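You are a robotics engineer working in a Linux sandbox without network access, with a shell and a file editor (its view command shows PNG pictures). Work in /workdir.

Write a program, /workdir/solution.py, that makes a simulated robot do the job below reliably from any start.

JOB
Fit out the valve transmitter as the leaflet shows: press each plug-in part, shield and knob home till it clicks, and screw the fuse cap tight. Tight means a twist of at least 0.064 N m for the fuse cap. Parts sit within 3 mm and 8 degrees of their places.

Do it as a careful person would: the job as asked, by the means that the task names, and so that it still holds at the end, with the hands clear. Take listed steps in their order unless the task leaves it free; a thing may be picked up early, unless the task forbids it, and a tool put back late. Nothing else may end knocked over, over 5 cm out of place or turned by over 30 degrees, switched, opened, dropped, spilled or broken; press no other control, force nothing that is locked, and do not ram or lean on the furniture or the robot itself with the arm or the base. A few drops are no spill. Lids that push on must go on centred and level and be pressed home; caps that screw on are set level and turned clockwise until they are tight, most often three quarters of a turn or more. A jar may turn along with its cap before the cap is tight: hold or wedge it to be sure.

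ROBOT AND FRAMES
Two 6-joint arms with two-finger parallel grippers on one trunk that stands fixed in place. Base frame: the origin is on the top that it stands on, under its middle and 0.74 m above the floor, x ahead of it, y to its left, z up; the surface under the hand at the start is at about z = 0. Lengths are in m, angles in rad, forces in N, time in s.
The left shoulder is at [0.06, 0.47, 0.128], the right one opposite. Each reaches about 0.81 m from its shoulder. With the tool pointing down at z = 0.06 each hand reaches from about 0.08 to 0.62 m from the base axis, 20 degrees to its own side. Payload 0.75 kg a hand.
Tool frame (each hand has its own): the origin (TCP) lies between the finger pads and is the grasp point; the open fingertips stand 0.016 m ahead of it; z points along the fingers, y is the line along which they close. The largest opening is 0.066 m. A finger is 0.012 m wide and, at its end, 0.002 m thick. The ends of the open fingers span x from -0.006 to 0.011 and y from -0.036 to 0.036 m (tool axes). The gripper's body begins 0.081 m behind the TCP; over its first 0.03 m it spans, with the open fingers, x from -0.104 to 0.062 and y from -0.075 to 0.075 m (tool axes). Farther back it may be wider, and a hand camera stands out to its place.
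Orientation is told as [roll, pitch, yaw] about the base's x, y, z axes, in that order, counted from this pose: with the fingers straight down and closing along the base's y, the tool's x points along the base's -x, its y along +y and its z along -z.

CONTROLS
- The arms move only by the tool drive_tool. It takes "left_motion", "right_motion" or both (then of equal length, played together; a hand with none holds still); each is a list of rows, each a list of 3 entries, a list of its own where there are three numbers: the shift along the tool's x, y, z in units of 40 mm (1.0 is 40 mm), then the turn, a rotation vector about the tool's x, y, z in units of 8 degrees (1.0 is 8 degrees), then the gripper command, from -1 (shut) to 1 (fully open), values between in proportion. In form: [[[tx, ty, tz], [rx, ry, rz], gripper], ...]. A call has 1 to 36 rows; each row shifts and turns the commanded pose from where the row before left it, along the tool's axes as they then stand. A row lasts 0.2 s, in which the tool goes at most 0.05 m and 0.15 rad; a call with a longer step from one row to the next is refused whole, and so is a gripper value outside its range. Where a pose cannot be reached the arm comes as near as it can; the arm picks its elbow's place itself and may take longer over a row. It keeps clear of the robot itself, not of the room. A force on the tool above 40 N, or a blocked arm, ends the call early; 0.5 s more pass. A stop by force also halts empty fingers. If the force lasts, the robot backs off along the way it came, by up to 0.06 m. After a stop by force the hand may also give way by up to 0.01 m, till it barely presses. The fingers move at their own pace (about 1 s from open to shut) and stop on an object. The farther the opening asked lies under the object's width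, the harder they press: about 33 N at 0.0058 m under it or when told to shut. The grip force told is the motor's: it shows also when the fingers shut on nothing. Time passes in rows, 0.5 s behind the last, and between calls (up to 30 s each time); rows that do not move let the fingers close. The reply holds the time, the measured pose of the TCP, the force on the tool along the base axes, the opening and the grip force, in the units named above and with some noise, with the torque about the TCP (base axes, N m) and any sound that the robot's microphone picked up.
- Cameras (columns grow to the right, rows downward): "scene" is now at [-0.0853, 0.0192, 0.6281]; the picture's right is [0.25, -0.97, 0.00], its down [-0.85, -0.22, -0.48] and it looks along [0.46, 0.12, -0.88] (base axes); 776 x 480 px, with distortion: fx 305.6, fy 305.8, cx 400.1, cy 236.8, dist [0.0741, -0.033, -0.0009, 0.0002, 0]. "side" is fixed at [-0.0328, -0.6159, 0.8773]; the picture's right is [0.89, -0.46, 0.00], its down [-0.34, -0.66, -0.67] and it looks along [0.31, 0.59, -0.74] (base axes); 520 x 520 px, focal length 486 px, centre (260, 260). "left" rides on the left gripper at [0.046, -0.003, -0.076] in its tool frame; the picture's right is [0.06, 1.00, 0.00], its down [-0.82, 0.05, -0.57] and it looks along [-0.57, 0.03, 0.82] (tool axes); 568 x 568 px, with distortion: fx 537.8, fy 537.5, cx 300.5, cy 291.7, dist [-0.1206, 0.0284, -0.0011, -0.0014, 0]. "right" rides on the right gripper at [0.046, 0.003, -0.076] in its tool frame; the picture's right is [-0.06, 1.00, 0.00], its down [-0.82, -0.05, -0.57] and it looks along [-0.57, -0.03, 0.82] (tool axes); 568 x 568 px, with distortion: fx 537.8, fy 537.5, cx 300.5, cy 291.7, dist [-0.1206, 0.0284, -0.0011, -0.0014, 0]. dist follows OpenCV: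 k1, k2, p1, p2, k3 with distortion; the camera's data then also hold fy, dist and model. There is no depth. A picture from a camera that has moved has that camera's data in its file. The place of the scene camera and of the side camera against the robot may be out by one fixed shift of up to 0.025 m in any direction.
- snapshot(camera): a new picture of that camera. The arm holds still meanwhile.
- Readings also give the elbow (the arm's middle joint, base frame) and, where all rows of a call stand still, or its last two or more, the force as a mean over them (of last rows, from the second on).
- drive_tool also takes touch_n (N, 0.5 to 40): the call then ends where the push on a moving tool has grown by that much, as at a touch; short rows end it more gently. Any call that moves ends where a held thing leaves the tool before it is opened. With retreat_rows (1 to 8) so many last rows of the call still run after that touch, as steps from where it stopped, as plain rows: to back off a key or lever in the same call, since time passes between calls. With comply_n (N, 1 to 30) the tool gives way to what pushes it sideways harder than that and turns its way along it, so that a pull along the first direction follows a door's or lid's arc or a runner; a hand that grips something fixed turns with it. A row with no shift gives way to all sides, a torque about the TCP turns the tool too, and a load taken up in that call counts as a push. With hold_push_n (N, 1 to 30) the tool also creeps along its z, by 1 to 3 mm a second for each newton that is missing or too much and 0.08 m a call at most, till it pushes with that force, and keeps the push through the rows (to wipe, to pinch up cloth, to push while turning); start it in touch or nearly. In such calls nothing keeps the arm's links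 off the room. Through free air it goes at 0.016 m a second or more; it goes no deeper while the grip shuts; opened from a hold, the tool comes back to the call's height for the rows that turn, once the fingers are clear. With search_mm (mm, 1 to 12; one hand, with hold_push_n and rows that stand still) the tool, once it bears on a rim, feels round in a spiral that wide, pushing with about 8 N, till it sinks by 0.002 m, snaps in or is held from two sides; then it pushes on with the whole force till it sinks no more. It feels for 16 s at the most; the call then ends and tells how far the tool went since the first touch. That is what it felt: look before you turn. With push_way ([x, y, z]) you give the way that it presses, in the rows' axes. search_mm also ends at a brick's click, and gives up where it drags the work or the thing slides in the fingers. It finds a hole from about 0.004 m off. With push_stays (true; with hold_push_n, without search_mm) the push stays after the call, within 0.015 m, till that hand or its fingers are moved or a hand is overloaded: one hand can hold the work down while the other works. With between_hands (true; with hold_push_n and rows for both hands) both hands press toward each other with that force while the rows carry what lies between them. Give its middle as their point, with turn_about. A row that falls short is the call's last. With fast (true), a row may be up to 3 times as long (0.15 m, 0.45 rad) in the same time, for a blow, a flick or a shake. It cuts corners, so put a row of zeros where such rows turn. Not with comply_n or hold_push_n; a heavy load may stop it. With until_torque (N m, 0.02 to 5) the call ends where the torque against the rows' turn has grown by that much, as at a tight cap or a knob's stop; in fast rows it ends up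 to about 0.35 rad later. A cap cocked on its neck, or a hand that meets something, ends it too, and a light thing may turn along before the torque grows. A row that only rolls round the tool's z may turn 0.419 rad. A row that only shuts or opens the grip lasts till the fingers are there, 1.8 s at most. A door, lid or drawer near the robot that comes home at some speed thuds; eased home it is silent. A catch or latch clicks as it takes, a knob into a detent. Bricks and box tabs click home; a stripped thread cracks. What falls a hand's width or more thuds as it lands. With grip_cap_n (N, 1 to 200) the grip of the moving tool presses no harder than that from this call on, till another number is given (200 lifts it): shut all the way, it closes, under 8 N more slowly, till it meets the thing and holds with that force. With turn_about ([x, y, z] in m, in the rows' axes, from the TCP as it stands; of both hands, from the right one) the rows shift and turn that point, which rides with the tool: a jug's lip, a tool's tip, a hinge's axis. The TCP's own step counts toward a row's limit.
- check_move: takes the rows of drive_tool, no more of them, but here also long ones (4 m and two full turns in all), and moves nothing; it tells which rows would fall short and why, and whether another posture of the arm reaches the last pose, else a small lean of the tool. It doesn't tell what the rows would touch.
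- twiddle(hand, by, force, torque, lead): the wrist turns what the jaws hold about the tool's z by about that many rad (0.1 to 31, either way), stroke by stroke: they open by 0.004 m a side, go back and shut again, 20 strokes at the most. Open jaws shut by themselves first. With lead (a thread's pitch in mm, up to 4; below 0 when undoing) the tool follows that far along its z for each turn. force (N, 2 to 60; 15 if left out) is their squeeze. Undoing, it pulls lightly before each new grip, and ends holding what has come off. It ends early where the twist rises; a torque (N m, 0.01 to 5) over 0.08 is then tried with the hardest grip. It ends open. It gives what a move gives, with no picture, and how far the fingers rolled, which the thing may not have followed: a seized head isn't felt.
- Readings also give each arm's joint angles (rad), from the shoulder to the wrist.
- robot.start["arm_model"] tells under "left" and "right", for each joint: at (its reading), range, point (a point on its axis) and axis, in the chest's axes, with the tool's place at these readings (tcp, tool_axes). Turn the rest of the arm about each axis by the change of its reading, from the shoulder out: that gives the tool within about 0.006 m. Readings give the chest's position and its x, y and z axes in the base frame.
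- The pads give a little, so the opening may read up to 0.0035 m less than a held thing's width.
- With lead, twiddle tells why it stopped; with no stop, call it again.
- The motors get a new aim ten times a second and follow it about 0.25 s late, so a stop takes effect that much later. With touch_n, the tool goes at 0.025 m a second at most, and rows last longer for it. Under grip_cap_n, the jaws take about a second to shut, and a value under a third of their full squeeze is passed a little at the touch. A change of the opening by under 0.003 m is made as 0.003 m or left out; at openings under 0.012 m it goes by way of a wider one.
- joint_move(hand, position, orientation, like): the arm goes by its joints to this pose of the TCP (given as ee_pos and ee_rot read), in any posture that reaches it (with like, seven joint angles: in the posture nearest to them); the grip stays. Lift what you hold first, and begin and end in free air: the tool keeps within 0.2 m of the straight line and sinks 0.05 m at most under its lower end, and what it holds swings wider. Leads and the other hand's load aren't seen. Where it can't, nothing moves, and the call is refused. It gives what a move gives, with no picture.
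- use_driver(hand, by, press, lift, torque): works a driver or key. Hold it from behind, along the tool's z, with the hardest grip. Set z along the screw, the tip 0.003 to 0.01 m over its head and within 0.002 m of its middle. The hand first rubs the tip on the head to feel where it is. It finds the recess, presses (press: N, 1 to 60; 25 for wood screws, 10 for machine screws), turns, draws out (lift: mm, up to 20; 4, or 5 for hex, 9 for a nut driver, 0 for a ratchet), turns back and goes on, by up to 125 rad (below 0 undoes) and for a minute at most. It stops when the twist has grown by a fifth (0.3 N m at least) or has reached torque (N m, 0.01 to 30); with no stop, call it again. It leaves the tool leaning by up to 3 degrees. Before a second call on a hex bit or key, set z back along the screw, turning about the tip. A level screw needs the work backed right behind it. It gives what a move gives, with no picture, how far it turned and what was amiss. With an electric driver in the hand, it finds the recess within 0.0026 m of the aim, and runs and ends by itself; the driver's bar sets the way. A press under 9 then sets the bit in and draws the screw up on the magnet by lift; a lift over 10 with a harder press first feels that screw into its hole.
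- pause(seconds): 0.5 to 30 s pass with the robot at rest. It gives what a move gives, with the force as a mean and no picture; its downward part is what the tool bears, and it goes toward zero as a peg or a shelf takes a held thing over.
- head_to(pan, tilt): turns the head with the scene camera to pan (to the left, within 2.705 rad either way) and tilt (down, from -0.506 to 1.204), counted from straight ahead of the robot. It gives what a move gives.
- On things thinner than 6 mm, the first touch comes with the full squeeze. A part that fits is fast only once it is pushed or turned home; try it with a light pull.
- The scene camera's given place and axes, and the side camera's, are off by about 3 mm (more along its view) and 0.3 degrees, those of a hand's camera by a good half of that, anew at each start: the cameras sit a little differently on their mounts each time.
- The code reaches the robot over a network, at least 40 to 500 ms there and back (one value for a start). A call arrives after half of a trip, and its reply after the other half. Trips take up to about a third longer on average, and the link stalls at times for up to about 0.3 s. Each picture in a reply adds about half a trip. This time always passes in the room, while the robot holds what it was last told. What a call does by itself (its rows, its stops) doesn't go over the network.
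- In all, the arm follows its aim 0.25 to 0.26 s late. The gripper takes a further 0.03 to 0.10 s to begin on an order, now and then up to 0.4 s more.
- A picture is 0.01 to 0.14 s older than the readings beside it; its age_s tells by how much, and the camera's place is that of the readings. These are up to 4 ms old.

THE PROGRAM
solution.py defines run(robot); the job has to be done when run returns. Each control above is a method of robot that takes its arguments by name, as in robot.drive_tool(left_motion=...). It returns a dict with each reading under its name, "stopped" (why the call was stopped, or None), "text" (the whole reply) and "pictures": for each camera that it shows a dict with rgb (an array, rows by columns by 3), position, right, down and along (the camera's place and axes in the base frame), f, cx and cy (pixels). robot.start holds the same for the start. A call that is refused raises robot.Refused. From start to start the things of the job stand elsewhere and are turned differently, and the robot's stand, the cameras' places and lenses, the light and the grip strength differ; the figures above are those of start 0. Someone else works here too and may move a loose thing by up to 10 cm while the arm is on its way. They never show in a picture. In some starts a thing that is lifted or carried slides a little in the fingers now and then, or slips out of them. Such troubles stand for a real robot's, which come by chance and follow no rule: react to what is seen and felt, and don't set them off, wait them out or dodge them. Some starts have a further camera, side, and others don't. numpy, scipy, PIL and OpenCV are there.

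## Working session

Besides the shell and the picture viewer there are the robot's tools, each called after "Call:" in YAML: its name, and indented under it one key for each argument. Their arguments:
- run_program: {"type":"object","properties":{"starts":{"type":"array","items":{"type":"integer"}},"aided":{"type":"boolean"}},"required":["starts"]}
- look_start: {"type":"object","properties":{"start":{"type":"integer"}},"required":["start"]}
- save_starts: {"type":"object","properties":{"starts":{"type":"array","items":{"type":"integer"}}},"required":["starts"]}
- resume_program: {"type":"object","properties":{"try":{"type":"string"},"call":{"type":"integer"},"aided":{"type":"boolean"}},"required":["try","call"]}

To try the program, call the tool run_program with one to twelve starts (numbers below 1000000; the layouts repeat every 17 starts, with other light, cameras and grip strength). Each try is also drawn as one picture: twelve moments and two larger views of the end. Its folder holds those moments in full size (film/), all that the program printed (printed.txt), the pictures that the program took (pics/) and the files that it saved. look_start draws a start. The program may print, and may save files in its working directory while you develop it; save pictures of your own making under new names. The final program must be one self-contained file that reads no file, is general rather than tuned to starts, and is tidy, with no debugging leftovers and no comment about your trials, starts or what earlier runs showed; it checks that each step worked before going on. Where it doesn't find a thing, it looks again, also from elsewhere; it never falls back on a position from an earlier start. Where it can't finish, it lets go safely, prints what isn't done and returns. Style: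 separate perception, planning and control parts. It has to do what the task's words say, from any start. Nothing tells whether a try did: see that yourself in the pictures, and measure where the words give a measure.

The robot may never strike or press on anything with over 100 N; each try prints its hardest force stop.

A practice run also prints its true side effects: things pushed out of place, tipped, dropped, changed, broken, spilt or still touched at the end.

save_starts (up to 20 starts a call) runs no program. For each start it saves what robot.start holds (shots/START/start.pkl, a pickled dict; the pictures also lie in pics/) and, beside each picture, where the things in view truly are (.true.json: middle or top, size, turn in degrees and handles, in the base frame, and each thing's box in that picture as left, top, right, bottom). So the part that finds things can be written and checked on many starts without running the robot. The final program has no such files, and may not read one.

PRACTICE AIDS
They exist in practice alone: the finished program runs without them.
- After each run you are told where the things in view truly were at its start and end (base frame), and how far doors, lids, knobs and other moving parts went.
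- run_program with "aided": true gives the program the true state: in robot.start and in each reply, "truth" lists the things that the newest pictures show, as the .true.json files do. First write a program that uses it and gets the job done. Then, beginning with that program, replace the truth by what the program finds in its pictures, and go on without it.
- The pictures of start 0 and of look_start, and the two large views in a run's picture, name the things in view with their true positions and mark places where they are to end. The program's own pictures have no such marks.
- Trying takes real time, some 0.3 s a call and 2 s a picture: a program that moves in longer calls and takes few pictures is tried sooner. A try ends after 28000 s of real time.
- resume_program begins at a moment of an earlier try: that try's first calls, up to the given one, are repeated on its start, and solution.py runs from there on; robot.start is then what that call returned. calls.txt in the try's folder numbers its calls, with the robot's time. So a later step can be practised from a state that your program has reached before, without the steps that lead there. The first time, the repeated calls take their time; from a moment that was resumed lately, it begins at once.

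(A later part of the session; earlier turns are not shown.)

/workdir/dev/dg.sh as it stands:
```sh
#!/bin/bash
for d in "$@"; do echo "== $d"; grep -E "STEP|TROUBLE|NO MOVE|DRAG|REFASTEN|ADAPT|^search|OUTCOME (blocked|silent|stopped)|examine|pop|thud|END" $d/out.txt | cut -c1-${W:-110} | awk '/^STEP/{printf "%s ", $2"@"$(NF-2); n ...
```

Call:
run_program:
  starts: [18,19,46,82,49,50,99,37]
  aided: true

```text
start 18: the program ran to its end; ended at 2033 s after 857 calls; force stops 0; side effects: none; picture: runs/041_start18/film.png
truly, at the start (base frame, m): anode cooler middle [0.155, 0.091, 0.009], turned -124.0 degrees; anode cooler middle [0.297, 0.44, 0.009], turned -73.0 degrees; cartridge fuse middle [0.255, -0.497, 0.019], turned -92.0 degrees; output valve middle [0.492, 0.13, 0.018], turned 34.0 degrees; output valve middle [0.482, 0.279, 0.018], turned 102.0 degrees; tank coil middle [0.202, 0.315, 0.015], turned 167.0 degrees; antenna relay middle [0.49, 0.058, 0.014], turned -40.0 degrees; small valve middle [0.474, -0.471, 0.01], turned 149.0 degrees; valve shield middle [0.496, -0.022, 0.016], turned -171.0 degrees; small valve middle [0.418, -0.315, 0.01], turned 175.0 degrees; valve shield middle [0.152, -0.092, 0.016], turned 117.0 degrees; small valve middle [0.176, -0.195, 0.01], turned 161.0 degrees; valve shield middle [0.507, -0.292, 0.016], turned 82.0 degrees; red crystal middle [0.297, -0.502, 0.005], turned 8.0 degrees; yellow crystal middle [0.189, -0.468, 0.005], turned 82.0 degrees; blue crystal middle [0.167, -0.315, 0.005], turned -92.0 degrees
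truly, at the end (base frame, m): anode cooler middle [0.404, 0.008, 0.153], turned -49.0 degrees; anode cooler middle [0.404, -0.059, 0.153], turned 3.0 degrees; cartridge fuse middle [0.255, -0.497, 0.019], turned -92.0 degrees; output valve middle [0.404, 0.008, 0.102], turned 68.0 degrees; output valve middle [0.404, -0.058, 0.102], turned 123.0 degrees; tank coil middle [0.404, -0.124, 0.084], turned 106.0 degrees; antenna relay middle [0.49, 0.058, 0.014], turned -40.0 degrees; small valve middle [0.342, 0.008, 0.077], turned -124.0 degrees; valve shield middle [0.46, -0.357, 0.03], turned -64.0 degrees; small valve middle [0.342, -0.05, 0.077], turned -138.0 degrees; valve shield middle [0.342, -0.05, 0.08], turned 120.0 degrees; small valve middle [0.342, -0.108, 0.077], turned -72.0 degrees; valve shield middle [0.342, -0.108, 0.08], turned -135.0 degrees; red crystal middle [0.297, -0.502, 0.005], turned 8.0 degrees; yellow crystal middle [0.189, -0.468, 0.005], turned 82.0 degrees; blue crystal middle [0.167, -0.315, 0.005], turned -92.0 degrees
Stopped: no shield is to be found.
Not done: shield, relay, fuse, fuse cap, red crystal, yellow crystal, blue crystal, knob, knob

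start 19: the program ran to its end; ended at 2670 s after 1170 calls; force stops 0; side effects: none; picture: runs/041_start19/film.png
truly, at the start (base frame, m): anode cooler middle [0.154, 0.082, 0.009], turned -42.0 degrees; anode cooler middle [0.102, 0.158, 0.009], turned -122.0 degrees; cartridge fuse middle [0.207, -0.072, 0.019], turned 34.0 degrees; output valve middle [0.512, 0.434, 0.018], turned -178.0 degrees; output valve middle [0.562, 0.27, 0.018], turned -4.0 degrees; tank coil middle [0.457, 0.177, 0.015], turned -170.0 degrees; antenna relay middle [0.225, 0.43, 0.014], turned -59.0 degrees; small valve middle [0.164, 0.003, 0.01], turned 92.0 degrees; valve shield middle [0.126, -0.31, 0.016], turned 107.0 degrees; small valve middle [0.539, -0.31, 0.01], turned 138.0 degrees; valve shield middle [0.479, -0.185, 0.016], turned 173.0 degrees; small valve middle [0.183, -0.119, 0.01], turned 87.0 degrees; valve shield middle [0.406, -0.298, 0.016], turned -160.0 degrees; red crystal middle [0.481, -0.268, 0.005], turned 84.0 degrees; yellow crystal middle [0.453, -0.353, 0.005], turned 81.0 degrees; blue crystal middle [0.495, -0.143, 0.005], turned 55.0 degrees
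truly, at the end (base frame, m): anode cooler middle [0.404, 0.008, 0.153], turned 33.0 degrees; anode cooler middle [0.404, -0.058, 0.153], turned -18.0 degrees; cartridge fuse middle [0.336, 0.114, 0.069], turned 109.0 degrees; output valve middle [0.404, -0.058, 0.102], turned 27.0 degrees; output valve middle [0.404, 0.008, 0.102], turned -133.0 degrees; tank coil middle [0.404, -0.124, 0.084], turned 173.0 degrees; antenna relay middle [0.336, 0.062, 0.072], turned 180.0 degrees; small valve middle [0.342, -0.108, 0.077], turned -80.0 degrees; valve shield middle [0.342, 0.008, 0.08], turned 172.0 degrees; small valve middle [0.342, 0.008, 0.077], turned -138.0 degrees; valve shield middle [0.342, -0.05, 0.08], turned 179.0 degrees; small valve middle [0.342, -0.05, 0.077], turned -138.0 degrees; valve shield middle [0.342, -0.108, 0.08], turned -119.0 degrees; red crystal middle [0.286, 0.108, 0.064], turned 90.0 degrees; yellow crystal middle [0.286, 0.058, 0.064], turned -90.0 degrees; blue crystal middle [0.286, 0.008, 0.064], turned -90.0 degrees

start 46: the program ran to its end; ended at 2081 s after 962 calls; force stops 0; side effects: none; picture: runs/041_start46/film.png
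truly, at the start (base frame, m): anode cooler middle [0.387, 0.492, 0.009], turned -42.0 degrees; anode cooler middle [0.201, 0.133, 0.009], turned -57.0 degrees; cartridge fuse middle [0.118, 0.023, 0.019], turned 7.0 degrees; output valve middle [0.297, 0.38, 0.018], turned 134.0 degrees; output valve middle [0.486, 0.323, 0.018], turned -45.0 degrees; tank coil middle [0.493, 0.216, 0.015], turned -95.0 degrees; antenna relay middle [0.495, 0.085, 0.014], turned 33.0 degrees; small valve middle [0.222, -0.488, 0.01], turned -81.0 degrees; valve shield middle [0.446, -0.366, 0.016], turned -143.0 degrees; small valve middle [0.48, -0.163, 0.01], turned -30.0 degrees; valve shield middle [0.535, -0.327, 0.016], turned 177.0 degrees; small valve middle [0.157, -0.301, 0.01], turned -164.0 degrees; valve shield middle [0.453, -0.227, 0.016], turned 0.0 degrees; red crystal middle [0.547, -0.432, 0.005], turned 136.0 degrees; yellow crystal middle [0.163, -0.242, 0.005], turned 176.0 degrees; blue crystal middle [0.504, -0.095, 0.005], turned -179.0 degrees
truly, at the end (base frame, m): anode cooler middle [0.404, -0.058, 0.153], turned 174.0 degrees; anode cooler middle [0.404, 0.008, 0.153], turned -56.0 degrees; cartridge fuse middle [0.336, 0.114, 0.069], turned 54.0 degrees; output valve middle [0.404, -0.058, 0.102], turned 138.0 degrees; output valve middle [0.404, 0.008, 0.102], turned 60.0 degrees; tank coil middle [0.404, -0.124, 0.084], turned 83.0 degrees; antenna relay middle [0.336, 0.062, 0.072], turned 180.0 degrees; small valve middle [0.342, 0.008, 0.077], turned -139.0 degrees; valve shield middle [0.342, 0.008, 0.08], turned -169.0 degrees; small valve middle [0.342, -0.108, 0.077], turned -86.0 degrees; valve shield middle [0.342, -0.05, 0.08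], turned -116.0 degrees; small valve middle [0.342, -0.05, 0.077], turned -134.0 degrees; valve shield middle [0.342, -0.108, 0.08], turned -104.0 degrees; red crystal middle [0.286, 0.108, 0.064], turned -90.0 degrees; yellow crystal middle [0.286, 0.058, 0.064], turned -90.0 degrees; blue crystal middle [0.286, 0.008, 0.064], turned -90.0 degrees

start 82: the program ran to its end; ended at 2422 s after 1112 calls; force stops 0; side effects: none; picture: runs/041_start82/film.png
truly, at the start (base frame, m): anode cooler middle [0.431, 0.145, 0.009], turned -90.0 degrees; anode cooler middle [0.177, 0.433, 0.009], turned -83.0 degrees; cartridge fuse middle [0.379, -0.247, 0.019], turned -33.0 degrees; output valve middle [0.438, 0.372, 0.018], turned 3.0 degrees; output valve middle [0.294, 0.496, 0.018], turned -132.0 degrees; tank coil middle [0.509, 0.259, 0.015], turned -136.0 degrees; antenna relay middle [0.127, 0.203, 0.014], turned 170.0 degrees; small valve middle [0.449, 0.001, 0.01], turned -56.0 degrees; valve shield middle [0.391, -0.483, 0.016], turned -152.0 degrees; small valve middle [0.084, -0.07, 0.01], turned 27.0 degrees; valve shield middle [0.445, -0.078, 0.016], turned 85.0 degrees; small valve middle [0.495, -0.366, 0.01], turned -175.0 degrees; valve shield middle [0.411, -0.394, 0.016], turned 124.0 degrees; red crystal middle [0.237, -0.437, 0.005], turned -72.0 degrees; yellow crystal middle [0.309, -0.387, 0.005], turned 127.0 degrees; blue crystal middle [0.247, -0.39, 0.005], turned -106.0 degrees
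truly, at the end (base frame, m): anode cooler middle [0.354, -0.008, 0.153], turned 16.0 degrees; anode cooler middle [0.354, 0.058, 0.153], turned 7.0 degrees; cartridge fuse middle [0.286, 0.164, 0.069], turned -77.0 degrees; output valve middle [0.354, -0.008, 0.102], turned 26.0 degrees; output valve middle [0.354, 0.058, 0.102], turned 27.0 degrees; tank coil middle [0.354, -0.074, 0.084], turned 82.0 degrees; antenna relay middle [0.286, 0.112, 0.072], turned 180.0 degrees; small valve middle [0.292, 0.0, 0.077], turned -123.0 degrees; valve shield middle [0.292, 0.058, 0.08], turned -112.0 degrees; small valve middle [0.292, -0.058, 0.077], turned -113.0 degrees; valve shield middle [0.292, 0.0, 0.08], turned -118.0 degrees; small valve middle [0.292, 0.058, 0.077], turned -108.0 degrees; valve shield middle [0.292, -0.058, 0.08], turned -147.0 degrees; red crystal middle [0.236, 0.158, 0.064], turned -90.0 degrees; yellow crystal middle [0.236, 0.108, 0.064], turned -90.0 degrees; blue crystal middle [0.236, 0.058, 0.064], turned -90.0 degrees

start 49: the program ran to its end; ended at 2473 s after 999 calls; force stops 0; side effects: none; picture: runs/041_start49/film.png
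truly, at the start (base frame, m): anode cooler middle [0.209, 0.354, 0.009], turned 175.0 degrees; anode cooler middle [0.297, 0.389, 0.009], turned 93.0 degrees; cartridge fuse middle [0.424, -0.325, 0.019], turned 20.0 degrees; output valve middle [0.207, 0.042, 0.018], turned 23.0 degrees; output valve middle [0.111, 0.143, 0.018], turned -119.0 degrees; tank coil middle [0.477, 0.214, 0.015], turned -84.0 degrees; antenna relay middle [0.465, 0.354, 0.014], turned -105.0 degrees; small valve middle [0.204, -0.302, 0.01], turned 23.0 degrees; valve shield middle [0.445, -0.503, 0.016], turned 33.0 degrees; small valve middle [0.183, -0.122, 0.01], turned 160.0 degrees; valve shield middle [0.083, -0.179, 0.016], turned -107.0 degrees; small valve middle [0.527, -0.426, 0.01], turned -60.0 degrees; valve shield middle [0.392, -0.398, 0.016], turned 86.0 degrees; red crystal middle [0.465, -0.371, 0.005], turned 65.0 degrees; yellow crystal middle [0.462, -0.272, 0.005], turned -99.0 degrees; blue crystal middle [0.287, -0.482, 0.005], turned -7.0 degrees
truly, at the end (base frame, m): anode cooler middle [0.405, 0.008, 0.153], turned -51.0 degrees; anode cooler middle [0.404, -0.058, 0.153], turned 127.0 degrees; cartridge fuse middle [0.336, 0.114, 0.069], turned -8.0 degrees; output valve middle [0.404, -0.058, 0.102], turned -147.0 degrees; output valve middle [0.404, 0.008, 0.102], turned 79.0 degrees; tank coil middle [0.404, -0.124, 0.084], turned 127.0 degrees; antenna relay middle [0.336, 0.062, 0.072], turned 180.0 degrees; small valve middle [0.342, -0.05, 0.077], turned -137.0 degrees; valve shield middle [0.342, 0.008, 0.08], turned -124.0 degrees; small valve middle [0.342, -0.108, 0.077], turned -131.0 degrees; valve shield middle [0.342, -0.05, 0.08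], turned -75.0 degrees; small valve middle [0.342, 0.008, 0.077], turned -139.0 degrees; valve shield middle [0.342, -0.108, 0.08], turned -164.0 degrees; red crystal middle [0.286, 0.108, 0.064], turned 90.0 degrees; yellow crystal middle [0.286, 0.058, 0.064], turned -89.0 degrees; blue crystal middle [0.286, 0.008, 0.064], turned -89.0 degrees

start 50: the program ran to its end; ended at 2517 s after 1170 calls; force stops 2, the hardest at 40 N; side effects: none; picture: runs/041_start50/film.png
truly, at the start (base frame, m): anode cooler middle [0.486, 0.212, 0.009], turned 150.0 degrees; anode cooler middle [0.386, 0.487, 0.009], turned -107.0 degrees; cartridge fuse middle [0.435, -0.486, 0.019], turned 52.0 degrees; output valve middle [0.247, 0.334, 0.018], turned 170.0 degrees; output valve middle [0.523, 0.341, 0.018], turned -19.0 degrees; tank coil middle [0.109, 0.195, 0.015], turned -69.0 degrees; antenna relay middle [0.38, 0.425, 0.014], turned 143.0 degrees; small valve middle [0.501, -0.473, 0.01], turned 12.0 degrees; valve shield middle [0.118, -0.093, 0.016], turned -100.0 degrees; small valve middle [0.484, -0.027, 0.01], turned 75.0 degrees; valve shield middle [0.141, -0.252, 0.016], turned -109.0 degrees; small valve middle [0.521, -0.249, 0.01], turned -123.0 degrees; valve shield middle [0.207, -0.239, 0.016], turned 88.0 degrees; red crystal middle [0.44, -0.379, 0.005], turned 81.0 degrees; yellow crystal middle [0.215, 0.028, 0.005], turned -89.0 degrees; blue crystal middle [0.433, -0.205, 0.005], turned -141.0 degrees
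truly, at the end (base frame, m): anode cooler middle [0.404, -0.058, 0.153], turned 178.0 degrees; anode cooler middle [0.404, 0.008, 0.153], turned 112.0 degrees; cartridge fuse middle [0.336, 0.114, 0.069], turned -143.0 degrees; output valve middle [0.404, -0.058, 0.102], turned 100.0 degrees; output valve middle [0.404, 0.008, 0.102], turned 110.0 degrees; tank coil middle [0.404, -0.124, 0.084], turned 135.0 degrees; antenna relay middle [0.336, 0.062, 0.072], turned 180.0 degrees; small valve middle [0.342, -0.05, 0.077], turned 87.0 degrees; valve shield middle [0.342, 0.008, 0.08], turned 103.0 degrees; small valve middle [0.342, 0.008, 0.077], turned 121.0 degrees; valve shield middle [0.342, -0.05, 0.08], turned -149.0 degrees; small valve middle [0.342, -0.108, 0.077], turned -86.0 degrees; valve shield middle [0.342, -0.108, 0.08], turned 161.0 degrees; red crystal middle [0.286, 0.108, 0.064], turned 91.0 degrees; yellow crystal middle [0.286, 0.058, 0.064], turned 89.0 degrees; blue crystal middle [0.286, 0.008, 0.064], turned -89.0 degrees

start 99: the program ran to its end; ended at 2397 s after 1162 calls; force stops 0; side effects: none; picture: runs/041_start99/film.png
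truly, at the start (base frame, m): anode cooler middle [0.431, 0.145, 0.009], turned -90.0 degrees; anode cooler middle [0.177, 0.433, 0.009], turned -83.0 degrees; cartridge fuse middle [0.379, -0.247, 0.019], turned -33.0 degrees; output valve middle [0.438, 0.372, 0.018], turned 3.0 degrees; output valve middle [0.294, 0.496, 0.018], turned -132.0 degrees; tank coil middle [0.509, 0.259, 0.015], turned -136.0 degrees; antenna relay middle [0.127, 0.203, 0.014], turned 170.0 degrees; small valve middle [0.449, 0.001, 0.01], turned -56.0 degrees; valve shield middle [0.391, -0.483, 0.016], turned -152.0 degrees; small valve middle [0.084, -0.07, 0.01], turned 27.0 degrees; valve shield middle [0.445, -0.078, 0.016], turned 85.0 degrees; small valve middle [0.495, -0.366, 0.01], turned -175.0 degrees; valve shield middle [0.411, -0.394, 0.016], turned 124.0 degrees; red crystal middle [0.237, -0.437, 0.005], turned -72.0 degrees; yellow crystal middle [0.309, -0.387, 0.005], turned 127.0 degrees; blue crystal middle [0.247, -0.39, 0.005], turned -106.0 degrees
truly, at the end (base frame, m): anode cooler middle [0.354, -0.009, 0.153], turned 15.0 degrees; anode cooler middle [0.353, 0.058, 0.153], turned 7.0 degrees; cartridge fuse middle [0.286, 0.164, 0.069], turned -75.0 degrees; output valve middle [0.354, 0.058, 0.102], turned 38.0 degrees; output valve middle [0.354, -0.008, 0.102], turned 26.0 degrees; tank coil middle [0.354, -0.074, 0.084], turned 83.0 degrees; antenna relay middle [0.286, 0.112, 0.072], turned 179.0 degrees; small valve middle [0.292, -0.058, 0.077], turned -79.0 degrees; valve shield middle [0.292, 0.058, 0.08], turned -110.0 degrees; small valve middle [0.292, 0.0, 0.077], turned -123.0 degrees; valve shield middle [0.292, 0.0, 0.08], turned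 -94.0 degrees; small valve middle [0.292, 0.058, 0.077], turned -108.0 degrees; valve shield middle [0.292, -0.058, 0.08], turned -148.0 degrees; red crystal middle [0.236, 0.158, 0.064], turned -89.0 degrees; yellow crystal middle [0.236, 0.108, 0.064], turned -90.0 degrees; blue crystal middle [0.236, 0.058, 0.064], turned -89.0 degrees

start 37: the program ran to its end; ended at 1399 s after 631 calls; force stops 3, the hardest at 42 N; side effects: none; picture: runs/041_start37/film.png
truly, at the start (base frame, m): anode cooler middle [0.185, 0.23, 0.009], turned 105.0 degrees; anode cooler middle [0.54, 0.455, 0.009], turned 179.0 degrees; cartridge fuse middle [0.1, -0.244, 0.019], turned 165.0 degrees; output valve middle [0.495, 0.183, 0.018], turned -11.0 degrees; output valve middle [0.15, 0.076, 0.018], turned -19.0 degrees; tank coil middle [0.256, 0.367, 0.015], turned 96.0 degrees; antenna relay middle [0.178, 0.357, 0.014], turned 62.0 degrees; small valve middle [0.142, -0.182, 0.01], turned 17.0 degrees; valve shield middle [0.392, -0.276, 0.016], turned -13.0 degrees; small valve middle [0.388, -0.458, 0.01], turned 111.0 degrees; valve shield middle [0.524, -0.363, 0.016], turned -126.0 degrees; small valve middle [0.296, -0.448, 0.01], turned 66.0 degrees; valve shield middle [0.409, -0.204, 0.016], turned 81.0 degrees; red crystal middle [0.505, -0.015, 0.005], turned 18.0 degrees; yellow crystal middle [0.507, -0.135, 0.005], turned -31.0 degrees; blue crystal middle [0.399, -0.403, 0.005], turned -7.0 degrees
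truly, at the end (base frame, m): anode cooler middle [0.404, 0.008, 0.153], turned 178.0 degrees; anode cooler middle [0.403, -0.058, 0.153], turned 61.0 degrees; cartridge fuse middle [0.1, -0.244, 0.019], turned 165.0 degrees; output valve middle [0.404, -0.058, 0.102], turned 132.0 degrees; output valve middle [0.404, 0.008, 0.102], turned 169.0 degrees; tank coil middle [0.404, -0.124, 0.084], turned 83.0 degrees; antenna relay middle [0.178, 0.357, 0.014], turned 62.0 degrees; small valve middle [0.342, -0.108, 0.077], turned -94.0 degrees; valve shield middle [0.392, -0.276, 0.016], turned -13.0 degrees; small valve middle [0.342, -0.05, 0.077], turned -139.0 degrees; valve shield middle [0.342, 0.008, 0.08], turned -119.0 degrees; small valve middle [0.342, 0.008, 0.077], turned -139.0 degrees; valve shield middle [0.409, -0.204, 0.016], turned 81.0 degrees; red crystal middle [0.127, -0.099, 0.005], turned 9.0 degrees; yellow crystal middle [0.507, -0.135, 0.005], turned -31.0 degrees; blue crystal middle [0.399, -0.403, 0.005], turned -7.0 degrees
Stopped: a part near the shield has come loose.
Not done: shield, shield, shield, relay, fuse, fuse cap, red crystal, yellow crystal, blue crystal, knob, knob
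```

```bash
cd /workdir; W=130 dev/dg.sh runs/041_start18 runs/041_start37 | sed 's/  */ /g'
```

```text
== runs/041_start18
 examine output valve 1.051 2
search None 52 {} [('output valve', 'lying', 0.99), ('output valve', 'lying', 1.0), ('coil', 'lying', 1.03), ('shield', 'lying', 1
0@#127 TROUBLE the fingers have missed the coil
 examine coil 0.396 3
search [0.2 0.3 0. ] 4 {} [('output valve', 'lying', 0.99), ('output valve', 'lying', 1.0), ('shield', 'lying', 1.17), ('shield', 
1@#182 2@#211 3@#264 4@#289 5@#316 6@#350 7@#380 8@#412 examine shield 1.228 2
 examine shield 1.066 2
 examine shield 1.269 2
 OUTCOME silent [336.5 9.3 50. ]
9@#489 OUTCOME silent [336.5 9.3 50. ]
10@#575 ADAPT [ 2.5 -0.1 2.5 -0.7 4.1 -3.7]
 OUTCOME stopped short [336.5 9.3 50. ]
 OUTCOME stopped short [336.5 9.3 50. ]
 ADAPT [ -3.4 0.1 1.5 0.8 -28.8 0.6]
TROUBLE the shield does not go in
 examine shield 0.445 2
search [ 0.5 -0.3 0. ] 4 {'shield': 1} [('relay', 'lying', 1.09), ('fuse cap', 'standing', 1.08), ('knob', 'standing', 1.24), ('k
search None 35 {'shield': 1} [('relay', 'lying', 0.94), ('fuse cap', 'standing', 0.9), ('knob', 'standing', 1.19), ('knob', 'stand
search None 35 {'shield': 1} [('relay', 'lying', 0.99), ('fuse cap', 'standing', 0.92), ('knob', 'standing', 1.2), ('knob', 'stand
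END #857 2033.0 rss 474 cpu 419
== runs/041_start37
search None 51 {} [('output valve', 'lying', 1.05), ('output valve', 'lying', 1.0), ('coil', 'lying', 1.08), ('shield', 'lying', 1
0@#117 1@#144 2@#174 3@#229 HEARD pop
4@#255 5@#279 examine small valve 1.003 2
 examine small valve 0.97 2
6@#319 7@#352 8@#382 examine shield 1.225 2
 examine shield 1.115 2
 examine shield 0.897 2
 HEARD pop
 HEARD pop
 OUTCOME silent [339.2 5.1 50. ]
 ADAPT [-2.6 -0.1 3.1 -0.8 2.6 -0.6]
 OUTCOME blocked [ 338.7 -110.9 50. ]
 OUTCOME silent [ 338.7 -110.9 50. ]
 OUTCOME silent [339. -52.9 50. ]
 examine shield 0.773 2
REFASTEN small valve
REFASTEN small valve
REFASTEN cooler
REFASTEN cooler
END #631 1398.8 rss 342 cpu 235
```

```bash
cd /workdir; W=100 dev/dg.sh runs/041_start{19,46,82,49,50,99} | sed 's/  */ /g'
```

```text
== runs/041_start19
 examine red crystal 0.949 2
 examine blue crystal 0.688 2
search None 52 {} [('output valve', 'lying', 1.02), ('output valve', 'lying', 0.93), ('coil', 'lying
0@#130 examine coil 1.196 2
 ADAPT [ 1.1 -0.1 -3.6 2.6 1. -1.8]
1@#162 2@#193 TROUBLE the output valve has slipped out of the fingers
search [0.6 0.2 0.1] 4 {} [('shield', 'lying', 1.18), ('shield', 'lying', 0.94), ('shield', 'lying',
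3@#272 4@#299 5@#324 examine small valve 1.083 2
6@#356 examine small valve 1.111 3
7@#414 8@#466 examine shield 1.139 2
 examine shield 1.215 2
 examine shield 1.188 2
TROUBLE the shield does not go in
 examine shield 0.536 2
 OUTCOME silent [341.2 6.1 50. ]
 OUTCOME silent [ 341.1 -109.9 50. ]
9@#602 OUTCOME silent [341.2 6.1 50. ]
10@#658 11@#716 examine relay 0.506 2
12@#752 13@#780 14@#921 OUTCOME blocked [285.3 106.2 54. ]
15@#985 16@#1039 17@#1113 18@#1141 END #1170 2670.1 rss 408 cpu 448
== runs/041_start46
search None 52 {} [('output valve', 'lying', 1.14), ('output valve', 'lying', 1.07), ('coil', 'lying
0@#117 1@#146 TROUBLE the output valve has slipped out of the fingers
search [0.3 0.4 0.1] 4 {} [('output valve', 'lying', 1.14), ('shield', 'lying', 1.16), ('shield', 'l
2@#202 3@#233 HEARD pop
4@#259 5@#284 6@#314 7@#345 8@#374 examine shield 1.247 2
 examine shield 1.258 2
 examine shield 1.239 2
9@#421 10@#454 11@#491 examine relay 0.603 2
12@#549 13@#579 14@#724 15@#775 examine yellow crystal 0.662 2
16@#828 17@#903 18@#932 END #962 2080.6 rss 382 cpu 352
== runs/041_start82
search None 47 {} [('output valve', 'lying', 1.04), ('output valve', 'lying', 1.0), ('coil', 'lying'
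0@#107 1@#135 2@#168 3@#201 4@#228 5@#253 6@#290 7@#345 examine small valve 0.366 3
search [ 0.1 -0.1 0. ] 4 {} [('shield', 'lying', 1.26), ('shield', 'lying', 1.14), ('shield', 'lyin
 ADAPT [ 0.3 -0.3 3. -4.5 29.9 3.6]
8@#419 examine shield 1.237 2
 examine shield 1.301 2
 examine shield 1.292 2
 OUTCOME silent [290. 57.2 50. ]
9@#494 10@#531 11@#596 examine relay 0.917 2
12@#652 13@#685 14@#833 15@#915 examine yellow crystal 0.974 2
16@#971 17@#1045 18@#1076 ADAPT [-3.1 -0.1 -0.1 0.5 2.7 3.9]
END #1112 2421.6 rss 670 cpu 416
== runs/041_start49
search None 50 {} [('output valve', 'lying', 0.96), ('output valve', 'lying', 0.87), ('coil', 'lying
0@#113 examine coil 0.329 2
search [0.5 0.2 0. ] 5 {} [('output valve', 'lying', 0.96), ('output valve', 'lying', 0.87), ('shiel
1@#155 2@#191 3@#248 HEARD pop
4@#274 5@#301 6@#332 7@#364 8@#395 examine shield 1.197 2
 examine shield 1.309 2
 examine shield 1.292 2
9@#443 OUTCOME silent [338.2 -52. 50. ]
10@#500 ADAPT [ -2.5 -0.4 -1.7 -19.7 73.6 -46. ]
11@#536 examine relay 0.871 2
 OUTCOME blocked [333. 60.1 57. ]
12@#586 13@#614 14@#764 15@#818 examine yellow crystal 0.935 2
16@#877 examine blue crystal 0.82 2
 OUTCOME blocked [282.6 6.5 54. ]
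17@#942 18@#971 END #999 2473.0 rss 342 cpu 331
== runs/041_start50
search None 52 {} [('output valve', 'lying', 0.98), ('output valve', 'lying', 0.89), ('coil', 'lying
0@#117 1@#149 2@#179 ADAPT [ 1.8 -0.1 -3.1 0.5 -43.6 2.6]
 ADAPT [-2.6 -0.2 4. 0.9 60.3 2.9]
3@#237 HEARD pop
4@#262 5@#289 6@#319 examine small valve 0.888 3
7@#357 8@#388 examine shield 1.227 2
 examine shield 1.217 2
 examine shield 1.272 2
 OUTCOME silent [345. 6.3 50. ]
 OUTCOME silent [344.5 -51.7 50. ]
9@#486 ADAPT [ 4.3 0.1 -6.4 2.6 7.1 0.4]
 OUTCOME silent [345. 6.3 50. ]
 ADAPT [ 2. -0.4 -2.6 4. 0.2 -8.3]
 OUTCOME blocked [344.5 -51.7 50. ]
 OUTCOME blocked [344.5 -51.7 50. ]
 OUTCOME blocked [344.5 -51.7 50. ]
 OUTCOME silent [344.5 -51.7 50. ]
TROUBLE there is no view of the shield
 examine shield 0.59 2
10@#682 11@#719 examine relay 0.885 2
12@#752 13@#782 14@#929 examine red crystal 0.989 2
15@#982 examine yellow crystal 0.778 2
16@#1040 17@#1113 18@#1140 END #1170 2516.9 rss 354 cpu 404
== runs/041_start99
search None 47 {} [('output valve', 'lying', 1.08), ('output valve', 'lying', 0.94), ('coil', 'lying
0@#104 1@#133 TROUBLE the output valve has slipped out of the fingers
search [0.4 0.2 0.1] 4 {} [('output valve', 'lying', 0.94), ('shield', 'lying', 1.25), ('shield', 'l
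2@#190 TROUBLE the fingers do not get down to the output valve
TROUBLE the fingers do not get down to the output valve
TROUBLE the fingers do not get down to the output valve
3@#247 4@#272 5@#298 6@#329 7@#387 8@#439 examine shield 1.152 2
 examine shield 1.292 2
 examine shield 1.274 2
 OUTCOME silent [289.9 57.2 50. ]
 OUTCOME blocked [289.8 -58.8 50. ]
 OUTCOME blocked [289.8 -58.8 50. ]
9@#549 10@#588 11@#645 examine relay 0.91 2
 ADAPT [ -0.2 -0. 1.1 -2.1 123.5 2.3]
 OUTCOME blocked [283.9 111.2 57. ]
12@#716 13@#751 examine fuse cap 1.032 3
14@#899 15@#975 examine yellow crystal 0.912 2
16@#1030 17@#1104 18@#1132 END #1162 2397.0 rss 643 cpu 451
```

```bash
cd /workdir; awk '/^STEP 10/{f=1} f' runs/041_start18/out.txt | grep -v "^travel\|settle" | cut -c1-190 | sed 's/  */ /g' | head -90; ls runs/041_start18 | grep "^o0[56]"
```

```text
STEP 10 shield #575 clicks 0
MOVE #575 t=1298.3 shield lying [490.3 -20.6 15.4] right tau -110 [-7. 0. 47.5] -> lying [ 472.8 -558.3 15.5] cost 27.212 47.0 47.0 cpu 224
 track [70.8 70.9 70.1 70.6] [array([0.5, 0.1, 0.2]), array([0.5, 0.1, 0.2]), array([0.5, 0.1, 0.4]), array([ 0.5, 0.1, -0.1])]
 before grasp 0.708 0.996 [ 0. -0.1 0.5 -3.4 -0.3 -0. ]
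 TRUE pre #578 [ 5.2 -1.5 0.6] (90, -171.0) 90.382
 way round shield -0.001 0.999 1.0
 shut 29.1 31.0 [-1.1 -0.4 -2.7] [-0.8 -0.2 -2. ]
 in hand 0.526 [-0.7 0.3 0.2 3.4 2.1 0. ]
 in hand 0.534 [-1.3 0.3 0.5 3.4 0.2 0. ]
 TRUE ref #591 [ 5.7 -1.7 -0.6] (90, -63.0) 90.395
 slide 0.0 [0. 0.] 0.258 0.258 0.262 down [0.3 0.9]
 in hand 0.474 [ 0.2 0. 0.2 0.3 -3.6 0. ]
 TRUE held #593 [ 5.2 -1. -1. ] (90, -55.0) 90.272
 ADAPT [ 2.5 -0.1 2.5 -0.7 4.1 -3.7]
 slide 0.0 [0. 0.] 0.38 0.38 0.38 down [0.3 0.9]
 in hand 0.659 [-0.2 -0.1 -0.2 -0.3 2.8 -0. ]
 TRUE held #595 [ 5. -1.6 -1.4] (90, -54.0) 90.234
 let go
MOVE #602 t=1362.6 shield lying [ 471.2 -529.2 15.5] right tau 35 [ 9. 0. 41.6] -> fitted [336.5 9.3 50. ] cost 12.871 47.0 47.0 cpu 231
 track [73.2 73.1 73.3 73. ] [array([ 1.4, -2.1, -0.2]), array([ 1. , -2.8, -0.1]), array([ 1.1, -2.6, -0.1]), array([ 1.2, -2.6, -0.3])]
 before grasp 0.732 0.883 [ 1.4 2.2 -1.1 -2.8 -3.1 -0.1]
 TRUE pre #606 [ 5.4 -0.7 -0.8] (90, -31.0) 90.178
 way round shield -0.046 0.883 0.883
 shut 29.8 31.0 [-0.4 -0.1 -0.4] [-0.5 -0.1 -0.5]
 in hand 0.516 [ 0.3 -0.1 0.1 1. 1.6 0. ]
 in hand 0.518 [ 0.2 -0.1 0. 1. 0.9 0. ]
 TRUE ref #616 [ 5.8 -1. -1.1] (90, -31.0) 90.126
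 slide 0.0 [0. 0.] 0.518 0.518 0.526 down [0.8 0.6]
 in hand 0.592 [-0. 0.1 0.5 -0.9 1.2 -0. ]
 TRUE held #618 [ 5.3 -1.1 -1.7] (90, -32.0) 90.064
 slide 0.0 [0. 0.] 0.345 0.345 0.368 down [-0.6 0.8]
 in hand 0.578 [ 0.1 -0. -0.7 0.2 -2.1 0. ]
 TRUE held #621 [ 5.5 -1.7 -0.4] (180, 173.0) 0.217
 chassis [ 0. -0.2] 0.766 166
 OUTCOME stopped short [336.5 9.3 50. ]
 slide 0.0 [0. 0.] 0.504 0.504 0.504 down [-0.6 0.8]
 in hand 0.593 [-0. -0. -0.5 0.1 -2.3 0. ]
 TRUE held #628 [ 5.3 -1.2 0.9] (179, 173.0) 0.249
 chassis [ 0.3 -0.2] 0.757 165
 OUTCOME stopped short [336.5 9.3 50. ]
 slide -1.5 [ 3.5 -1.5] 0.252 0.069 0.27 down [-0.6 0.8]
 in hand 0.412 [-0.1 -0.1 0.1 1. 2.6 0. ]
 TRUE held #637 [ 6.7 -4.4 -2.9] (171, -64.0) 1.741
 ADAPT [ -3.4 0.1 1.5 0.8 -28.8 0.6]
 slide 0.0 [0. 0.] 0.476 0.476 0.476 down [-0.6 0.8]
 in hand 0.408 [-0.2 0. 0.1 -0.2 2.8 -0. ]
 TRUE held #639 [ 6.1 -4.2 -2.7] (169, -63.0) 0.305
 let go
TROUBLE the shield does not go in
 track [76.7 77.4] [array([ 3.7, -8.1, 0. ]), array([ 3.8, -8.6, 0. ])]
 track [78.2 78. ] [array([ 2.5, -6.7, 0. ]), array([ 2.6, -6.9, -0. ])]
 way round shield -0.074 0.467 0.445
 examine shield 0.445 2
search [ 0.5 -0.3 0. ] 4 {'shield': 1} [('relay', 'lying', 1.09), ('fuse cap', 'standing', 1.08), ('knob', 'standing', 1.24), ('knob', 'standing', 1.15), ('red crystal', 'lying', 0.95), ('y
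 way round relay 0.168 0.944 0.608
 way round red crystal -0.356 0.959 0.959
 way round yellow crystal -0.213 0.997 1.008
 way round blue crystal -0.318 0.987 0.991
search None 35 {'shield': 1} [('relay', 'lying', 0.94), ('fuse cap', 'standing', 0.9), ('knob', 'standing', 1.19), ('knob', 'standing', 1.09), ('red crystal', 'lying', 0.96), ('yellow crysta
 way round relay 0.169 0.991 0.654
 way round red crystal -0.332 0.955 0.956
 way round yellow crystal -0.169 0.905 0.905
 way round blue crystal -0.275 0.99 0.992
search None 35 {'shield': 1} [('relay', 'lying', 0.99), ('fuse cap', 'standing', 0.92), ('knob', 'standing', 1.2), ('knob', 'standing', 1.07), ('red crystal', 'lying', 0.96), ('yellow crysta
 askew shield [0.14, 0.15, 0.15, 0.15, 0.16]
 askew shield [0.09, 0.12, 0.14, 0.14, 0.15]
 askew shield [0.24, 0.25, 0.27, 0.27, 0.29]
END #857 2033.0 rss 474 cpu 419
o0502_ref.jpg
o0504_held.jpg
o0506_held.jpg
o0532_held.jpg
o0542_pre.jpg
o0550_ref.jpg
o0552_held.jpg
o0554_held.jpg
o0578_pre.jpg
o0591_ref.jpg
o0593_held.jpg
o0595_held.jpg
o0606_pre.jpg
o0616_ref.jpg
o0618_held.jpg
o0621_held.jpg
o0628_held.jpg
o0637_held.jpg
o0639_held.jpg
o0648_examine.jpg
o0650_examine.jpg
```

```bash
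cd /workdir; cat src/j_hold.py src/r_arm.py
```

```text
# ======================================================================
# Perception: how a part sits in the fingers
# ======================================================================

IN_HAND = (0.0012, 0.0012, 0.0005, 0.01, 0.01, 0.02)
HAND_SLACK = np.array([0.0001] * 3 + [0.0005] * 3)
SLIDES = np.stack(np.meshgrid(*[np.arange(-12, 12.1, 0.5) * MM] * 2), -1).reshape(-1, 2)
TWISTS = np.arange(-12, 12.1, 1.5) * DEG


def finger_plane(tool):
    """A frame between the pads, in whose x-y plane a held part can slide."""
    return tool @ shift(z=0.007) @ spin(X, np.pi / 2)


def squeezed(kind, held):
    """A part's pose in the tool frame once the pads have squared it up and brought it to the middle."""
    centre = (held @ (0, 0, inverse(held)[Z, 3], 1))[:3]
    if kind.is_round:
        held = aligned(held, Z, unit(held[:3, Z] * (1, 0, 1)), centre)
    else:
        across = np.abs(held[Y, :3]).argmax()
        held = aligned(held, across, np.array([0, np.sign(held[Y, across]), 0]), centre)
    return shift(y=-centre[Y]) @ held


class FineEdges:
    """For eight directions, how far edges stand out from those round them, in the straightened picture at half size."""

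    def __init__(self, picture):
        tones, blocked = (cv2.undistort(image, picture.lens, picture.distortion)
                          for image in (picture.tones, picture.blocked.astype(np.uint8)))
        tones = cv2.resize(tones, None, fx=0.5, fy=0.5, interpolation=cv2.INTER_AREA)
        gx, gy = cv2.Sobel(tones, -1, 1, 0) / 8, cv2.Sobel(tones, -1, 0, 1) / 8
        maps = []
        for angle in np.arange(8) * np.pi / 8:
            c, s = np.float32(np.cos(angle)), np.float32(np.sin(angle))
            ends = [(round(4 + way * c), round(4 + way * s)) for way in (-3, 3)]
            stroke = cv2.line(np.zeros((9, 9), np.float32), *ends, 1.0)
            across = np.linalg.norm(cv2.filter2D(c * gy - s * gx, -1, stroke / stroke.sum()), axis=2)
            edge = np.maximum(across - 1.2 * cv2.blur(np.linalg.norm(c * gx + s * gy, axis=2), (3, 3)), 0)
            edge /= edge + 4
            maps.append(cv2.GaussianBlur(edge, (0, 0), 0.7) - cv2.GaussianBlur(edge, (0, 0), 3))
        self.maps = np.array(maps) * np.pad(blocked[6:-6:2, 6:-6:2] == 0, 3)
        self.focal, self.centre = picture.lens[0, 0] / 2, picture.lens[:2, 2] / 2 - 0.25

    def on_part(self, kind, view):
        """The clearest edges on a part at a pose in the camera's frame: points on it, directions and weights."""
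        strengths = self.maps.max(0)
        rows, columns = np.nonzero(strengths > 0.08)
        rays = np.c_[(np.c_[columns, rows] - self.centre) / self.focal, np.ones(len(rows))]
        depth, nearest, least = (np.full(len(rays), 0.02) for _ in range(3))
        for _ in range(30):
            distance = np.min([solid.distance(rays * depth[:, None]) for solid in part_solids(kind, view)], axis=0)
            nearest, least = np.where(distance < least, depth, nearest), np.minimum(distance, least)
            depth = depth + np.clip(distance, 0, 0.02) / 1.2
        strengths, ways = strengths[rows, columns], self.maps.argmax(0)[rows, columns]
        kept = np.flatnonzero(least < 0.0007)
        kept = kept[np.argsort(-strengths[kept])]
        kept = kept[np.sort(np.unique(np.c_[rows, columns][kept] // 3, axis=0, return_index=True)[1])][:350]
        weights = strengths[kept] / np.sqrt(np.bincount(ways[kept], strengths[kept], 8)[ways[kept]] + 1)
        return move_points(inverse(view), rays[kept] * nearest[kept, None]), ways[kept], weights / (weights.sum() + 0.5)

    def match(self, points, ways, weights):
        """How well each set of points (m, n, 3) in the camera's frame lies on edges that run the given ways."""
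        cells = points[..., :2] * (np.float32(self.focal) / points[..., 2:]) + np.float32(self.centre + 0.5)
        cells = np.clip(cells, 0, self.maps.shape[1] - 1).astype(np.int32)
        return self.maps[ways, cells[..., 1], cells[..., 0]] @ weights


class Hold:
    """A part's pose in the tool frame, followed from picture to picture by the edges that it showed last."""

    def __init__(self, kind, picture, tool, guesses):
        self.kind = kind
        fits = [self.fit(picture, tool, tool @ squeezed(kind, guess)) for guess in guesses]
        self.adopt(picture, FineEdges(picture), tool, max(fits, key=lambda fit: fit[1])[0])

    def fit(self, picture, tool, guess):
        prior = pose_prior(self.kind, guess, finger_plane(tool), IN_HAND)
        pose = fit_views([picture], self.kind.outline, guess, prior, (2, 1.4, 1), (), HAND_SLACK)[1][0]
        evidence = mean_evidence(picture, self.kind.outline, pose)
        trace("   in hand", evidence, to_vector(inverse(guess) @ pose) * 1e3)
        return pose if evidence > LEAST_EVIDENCE else guess, evidence

    def adopt(self, picture, edges, tool, pose):
        self.pose = inverse(tool) @ pose
        points, _, tangents = edge_samples(picture, self.kind.outline, pose)
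        self.outline = points, direction_bins(tangents), np.full(len(points), 1 / (len(points) + 15))
        self.imprint = edges.on_part(self.kind, inverse(picture.pose) @ pose)

    def follow(self, picture, tool, was_pushed):
        """Takes in a new picture, in which the part may have slid or twisted; the more likely so after a push."""
        edges, plane, into = FineEdges(picture), finger_plane(tool), inverse(picture.pose)
        twisted = plane @ spin(Z, TWISTS) @ inverse(plane) @ tool @ self.pose
        slides = np.float32(SLIDES @ (into @ plane)[:3, :2].T)[:, None]
        outline, imprint = (np.array([edges.match(np.float32(seen) + slides, ways, weights)
                                      for seen in move_points(into @ twisted, points)])
                            for points, ways, weights in (self.outline, self.imprint))
        far, unmoved = np.linalg.norm(SLIDES, axis=1) / MM, (len(TWISTS) // 2, len(SLIDES) // 2)
        outline[unmoved] = outline[unmoved[0], far < 1.2].max()     # the last fit may have been a little off
        scores = outline + imprint
        doubts = 0.012 * np.abs(TWISTS[:, None]) / DEG + 0.004 * far + (0.1 if was_pushed else 0.3)
        doubts[unmoved] = 0
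        twist, slide = np.unravel_index((scores / max(scores.max(), 0.2) - doubts).argmax(), scores.shape)
        trace("   slide", TWISTS[twist] / DEG, SLIDES[slide] * 1e3, scores[twist, slide], scores[unmoved], scores.max(), "down", -tool[2, [0, 2]])
        guess = shift(*plane[:3, :2] @ SLIDES[slide]) @ twisted[twist]
        self.adopt(picture, edges, tool, self.fit(picture, tool, guess)[0])


# ======================================================================
# Control: one arm
# ======================================================================

ROW_SHIFT, ROW_TURN = 0.04, 8 * DEG
MAX_ROWS = 36
LEAST_SHIFT = 0.00013       # a row that shifts by less is not carried out
# For each joint: torque to the radian, its lag at rest and through friction, and how far these vary between arms.
STIFFNESS = np.array([170.0, 265.0, 250.0, 68.0, 120.0, 18.0])
LAGS = np.array([(0, -3.1, 4.9, 0, 0, 0), (2.6, 8.4, 6.2, 1.8, 3.0, 3.2)]) * 1e-3
LAG_SPREAD = np.array([(1, 1.3, 2.2, 1.5, 1.5, 0.7), (0.6, 1.3, 1.2, 0.9, 0.8, 0.5)]) * 1e-3
STICKING_PER_NM = np.array([0, 1.58, 0.36, 2.0, 0, 0]) * 1e-3
SAG_SHARE = 0.73


class Arm:
    """Moves one arm by its joints, making up for their sag and friction."""

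    def __init__(self, robot, side):
        self.robot, self.side = robot, side
        self.nominal = self.kinematics = NOMINAL[side]
        self.offsets = np.zeros(6)
        self.lags, self.lag_doubt = LAGS.copy(), np.diag(LAG_SPREAD.ravel() ** 2)
        self.clicks = 0         # latches heard to take, less those heard to let go
        self.note(robot.start)
        self.aim = self.read_pose
        self.grip = 1.0

    def note(self, reply):
        """Takes in the readings of a reply."""
        self.reply = reply
        turn = Rotation.from_euler("xyz", reply[self.side + "_ee_rot"]).as_matrix()
        self.read_pose = make_pose(turn, reply[self.side + "_ee_pos"]) @ FINGERS_DOWN
        self.read_q = self.nominal.joints(self.read_pose)
        self.opening = reply[self.side + "_opening"]
        sounds = re.findall(r"\w+", str(reply.get("heard") or ""))
        self.clicks += sounds.count("snap") - sounds.count("pop")
        trace("HEARD", sounds)

    @property
    def q(self):
        return self.read_q + self.offsets

    @property
    def tool(self):
        return self.kinematics.tool(self.q)

    def joint_aim(self, q, heading=0.0, exerted=0.0):
        """The aims under which the arm is at q, with the joints going the ways of heading and exerting torques."""
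        weight = self.nominal.gravity_torque(q)
        sticking = self.lags[1] + STICKING_PER_NM * np.abs(weight - exerted)
        return q - self.offsets + self.lags[0] + (exerted - SAG_SHARE * weight) / STIFFNESS + heading * sticking

    def learn_lags(self, aim, heading):
        """Refines the lags from where a slow, free move has left the joints."""
        effect = np.c_[np.eye(6), np.diag(heading)]
        wobble = 0.004 * np.linalg.inv(self.kinematics.jacobian(self.q, self.tool[:3, 3]))[:, 3:]
        noise = wobble @ wobble.T + np.diag(0.0018 ** 2 + (2 * LAGS[1] * (heading == 0)) ** 2)
        surprise = aim - self.joint_aim(self.q, heading)
        weight = np.linalg.inv(effect @ self.lag_doubt @ effect.T + noise)
        if surprise @ weight @ surprise < 60:
            gain = self.lag_doubt @ effect.T @ weight
            self.lags += (gain @ surprise).reshape(2, 6)
            self.lag_doubt += 0.02 * np.diag(LAG_SPREAD.ravel() ** 2) - gain @ effect @ self.lag_doubt

    def relax(self):
        """Makes the present posture the commanded one, which also clears what error the rows have summed up."""
        q = self.joint_aim(self.q)
        aim = self.nominal.tool(q)
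        angles = Rotation.from_matrix((aim @ FINGERS_DOWN)[:3, :3]).as_euler("xyz")
        try:
            self.note(self.robot.joint_move(hand=self.side, position=aim[:3, 3].tolist(), orientation=angles.tolist(),
                                            like=np.insert(q * JOINT_SIGN[self.side], 2, 0).tolist()))
            self.aim = aim
        except self.robot.Refused as refusal:
            trace("   relax refused", refusal)
            self.aim = self.read_pose

    def send(self, aims):
        """Plays joint aims, a row each unless the step is too long. Returns why the robot stopped early, or None."""
        poses, rows = [self.aim], []
        for pose in self.nominal.tool(np.array(aims)):
            start, whole = poses[-1], to_vector(inverse(poses[-1]) @ pose)
            count = int(max(np.linalg.norm(whole[:3]) / 0.048, np.linalg.norm(whole[3:]) / 0.146)) + 1
            if np.linalg.norm(whole[:3]) < LEAST_SHIFT:
                pose[:3, 3] = start[:3, 3]
            poses += [blend(start, pose, (k + 1) / count) for k in range(count)]
        for before, after in zip(poses, poses[1:]):
            step = to_vector(inverse(before) @ after)
            rows.append([(step[:3] / ROW_SHIFT).tolist(), (step[3:] / ROW_TURN).tolist(), self.grip])
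        for first in range(0, len(rows), MAX_ROWS):
            try:
                self.note(self.robot.drive_tool(**{self.side + "_motion": rows[first:first + MAX_ROWS]}))
                reason = self.reply["stopped"] or ("out of reach" if "out of reach" in self.reply["text"] else None)
            except self.robot.Refused as refusal:
                reason = str(refusal)
            if reason:
                trace("   STOPPED", reason)
                self.relax()
                return reason
            self.aim = poses[min(first + MAX_ROWS, len(rows))]
        return None

    def paced(self, path, pace):
        """The postures of a path at which the rows end, easing in and out."""
        poses = self.nominal.tool(path)
        steps = inverse(poses[:-1]) @ poses[1:]
        turns = Rotation.from_matrix(steps[:, :3, :3]).magnitude()
        effort = np.max([np.linalg.norm(steps[:, :3, 3], axis=1) / ROW_SHIFT, turns / ROW_TURN * 1.1,
                         np.abs(np.diff(path, axis=0)).max(1) / 0.17], axis=0)
        done = np.r_[0, np.cumsum(effort + 1e-9)] / pace
        rows = int(np.ceil(done[-1])) + 2
        ease = np.minimum(np.minimum(np.arange(rows) + 1, rows - np.arange(rows)) / 2, 1)
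        marks = np.cumsum(ease) / ease.sum() * done[-1]
        return np.array([np.interp(marks, done, column) for column in path.T]).T

    def follow(self, path, pace=0.85, learn=False):
        """Goes along closely spaced postures and comes to rest at the last."""
        postures = self.paced(np.array(path), pace)
        moves = np.diff(np.r_[[self.q], postures], axis=0)
        heading, aims = np.zeros(6), []
        for q, move in zip(postures, moves):
            heading = np.where(np.abs(move) > 1e-4, np.sign(move), heading)
            aims.append(self.joint_aim(q, heading))
        stopped = self.send(aims + [aims[-1], self.joint_aim(postures[-1])])
        if learn and not stopped:
            self.learn_lags(aims[-1], heading)
        return stopped

    def go_straight(self, tool, pace=0.4, learn=False):
        path = straight_line(self.kinematics, self.tool, tool)
        if np.isnan(path).any():
            return "out of reach"
        return self.follow(path, pace, learn)

    def miss(self, tool, point):
        """How far a point on the tool, given in its frame, is from where it would be at that tool pose; and the turn."""
        error = to_vector(shift(*-point) @ inverse(tool) @ self.tool @ shift(*point))
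        return np.r_[tool[:3, :3] @ error[:3], tool[:3, :3] @ error[3:]]

    def settle(self, tool, point=np.zeros(3), tolerance=0.001, tries=5):
        """Nudges the joints until a point on the tool is in place; says whether it got there."""
        goal = self.kinematics.joints(tool)
        for attempt in range(tries + 1):
            miss = self.miss(tool, point)
            trace("   settle", miss * 1e3, (self.q - goal) * 1e3)
            if np.linalg.norm(miss * (1, 1, 0.3, 0.03, 0.03, 0.015)) < tolerance * (1 + 0.1 * attempt):
                return True
            if attempt == tries or np.isnan(goal).any():
                return False
            error = goal - self.q
            heading = np.where(np.abs(error) > np.maximum(0.0011, 0.25 * LAGS[1]), np.sign(error), 0)
            rest, aim = self.joint_aim(goal), self.joint_aim(goal, heading)
            if not self.send([aim, aim, aim, rest]):
                self.learn_lags(aim, heading)
        return False

    def set_grip(self, opening, **options):
        """Opens or closes the fingers; an opening of 0 grips."""
        self.grip = float(np.clip(2 * opening / FULL_OPENING - 1, -1, 1))
        self.note(self.robot.drive_tool(**{self.side + "_motion": [[[0.0] * 3, [0.0] * 3, self.grip]]}, **options))

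    def open_to(self, opening):
        if abs(self.opening - opening) > 0.0015 or self.grip == -1:
            self.set_grip(opening)

    def blend_to(self, aim, rows):
        start = self.nominal.joints(self.aim)
        rows = max(rows, int(np.abs(aim - start).sum() / 0.12) + 1)
        return self.send(list(np.linspace(start, aim, rows + 1)[1:]) + [aim])

    def push(self, tool, point, force, rolling=False):
        """Bears down with a force at a point of the base frame, going towards a tool pose."""
        q = self.kinematics.joints(tool)
        if np.isnan(q).any():
            return "out of reach"
        jacobian = self.kinematics.jacobian(q, point)
        heading = np.clip(np.linalg.solve(jacobian, np.r_[-UP, 0, 0, -rolling]) / 0.3, -1, 1)
        return self.blend_to(self.joint_aim(q, heading, -force * jacobian[Z]), 2)

    def ease_off(self):
        self.blend_to(self.joint_aim(self.q), 3)
```

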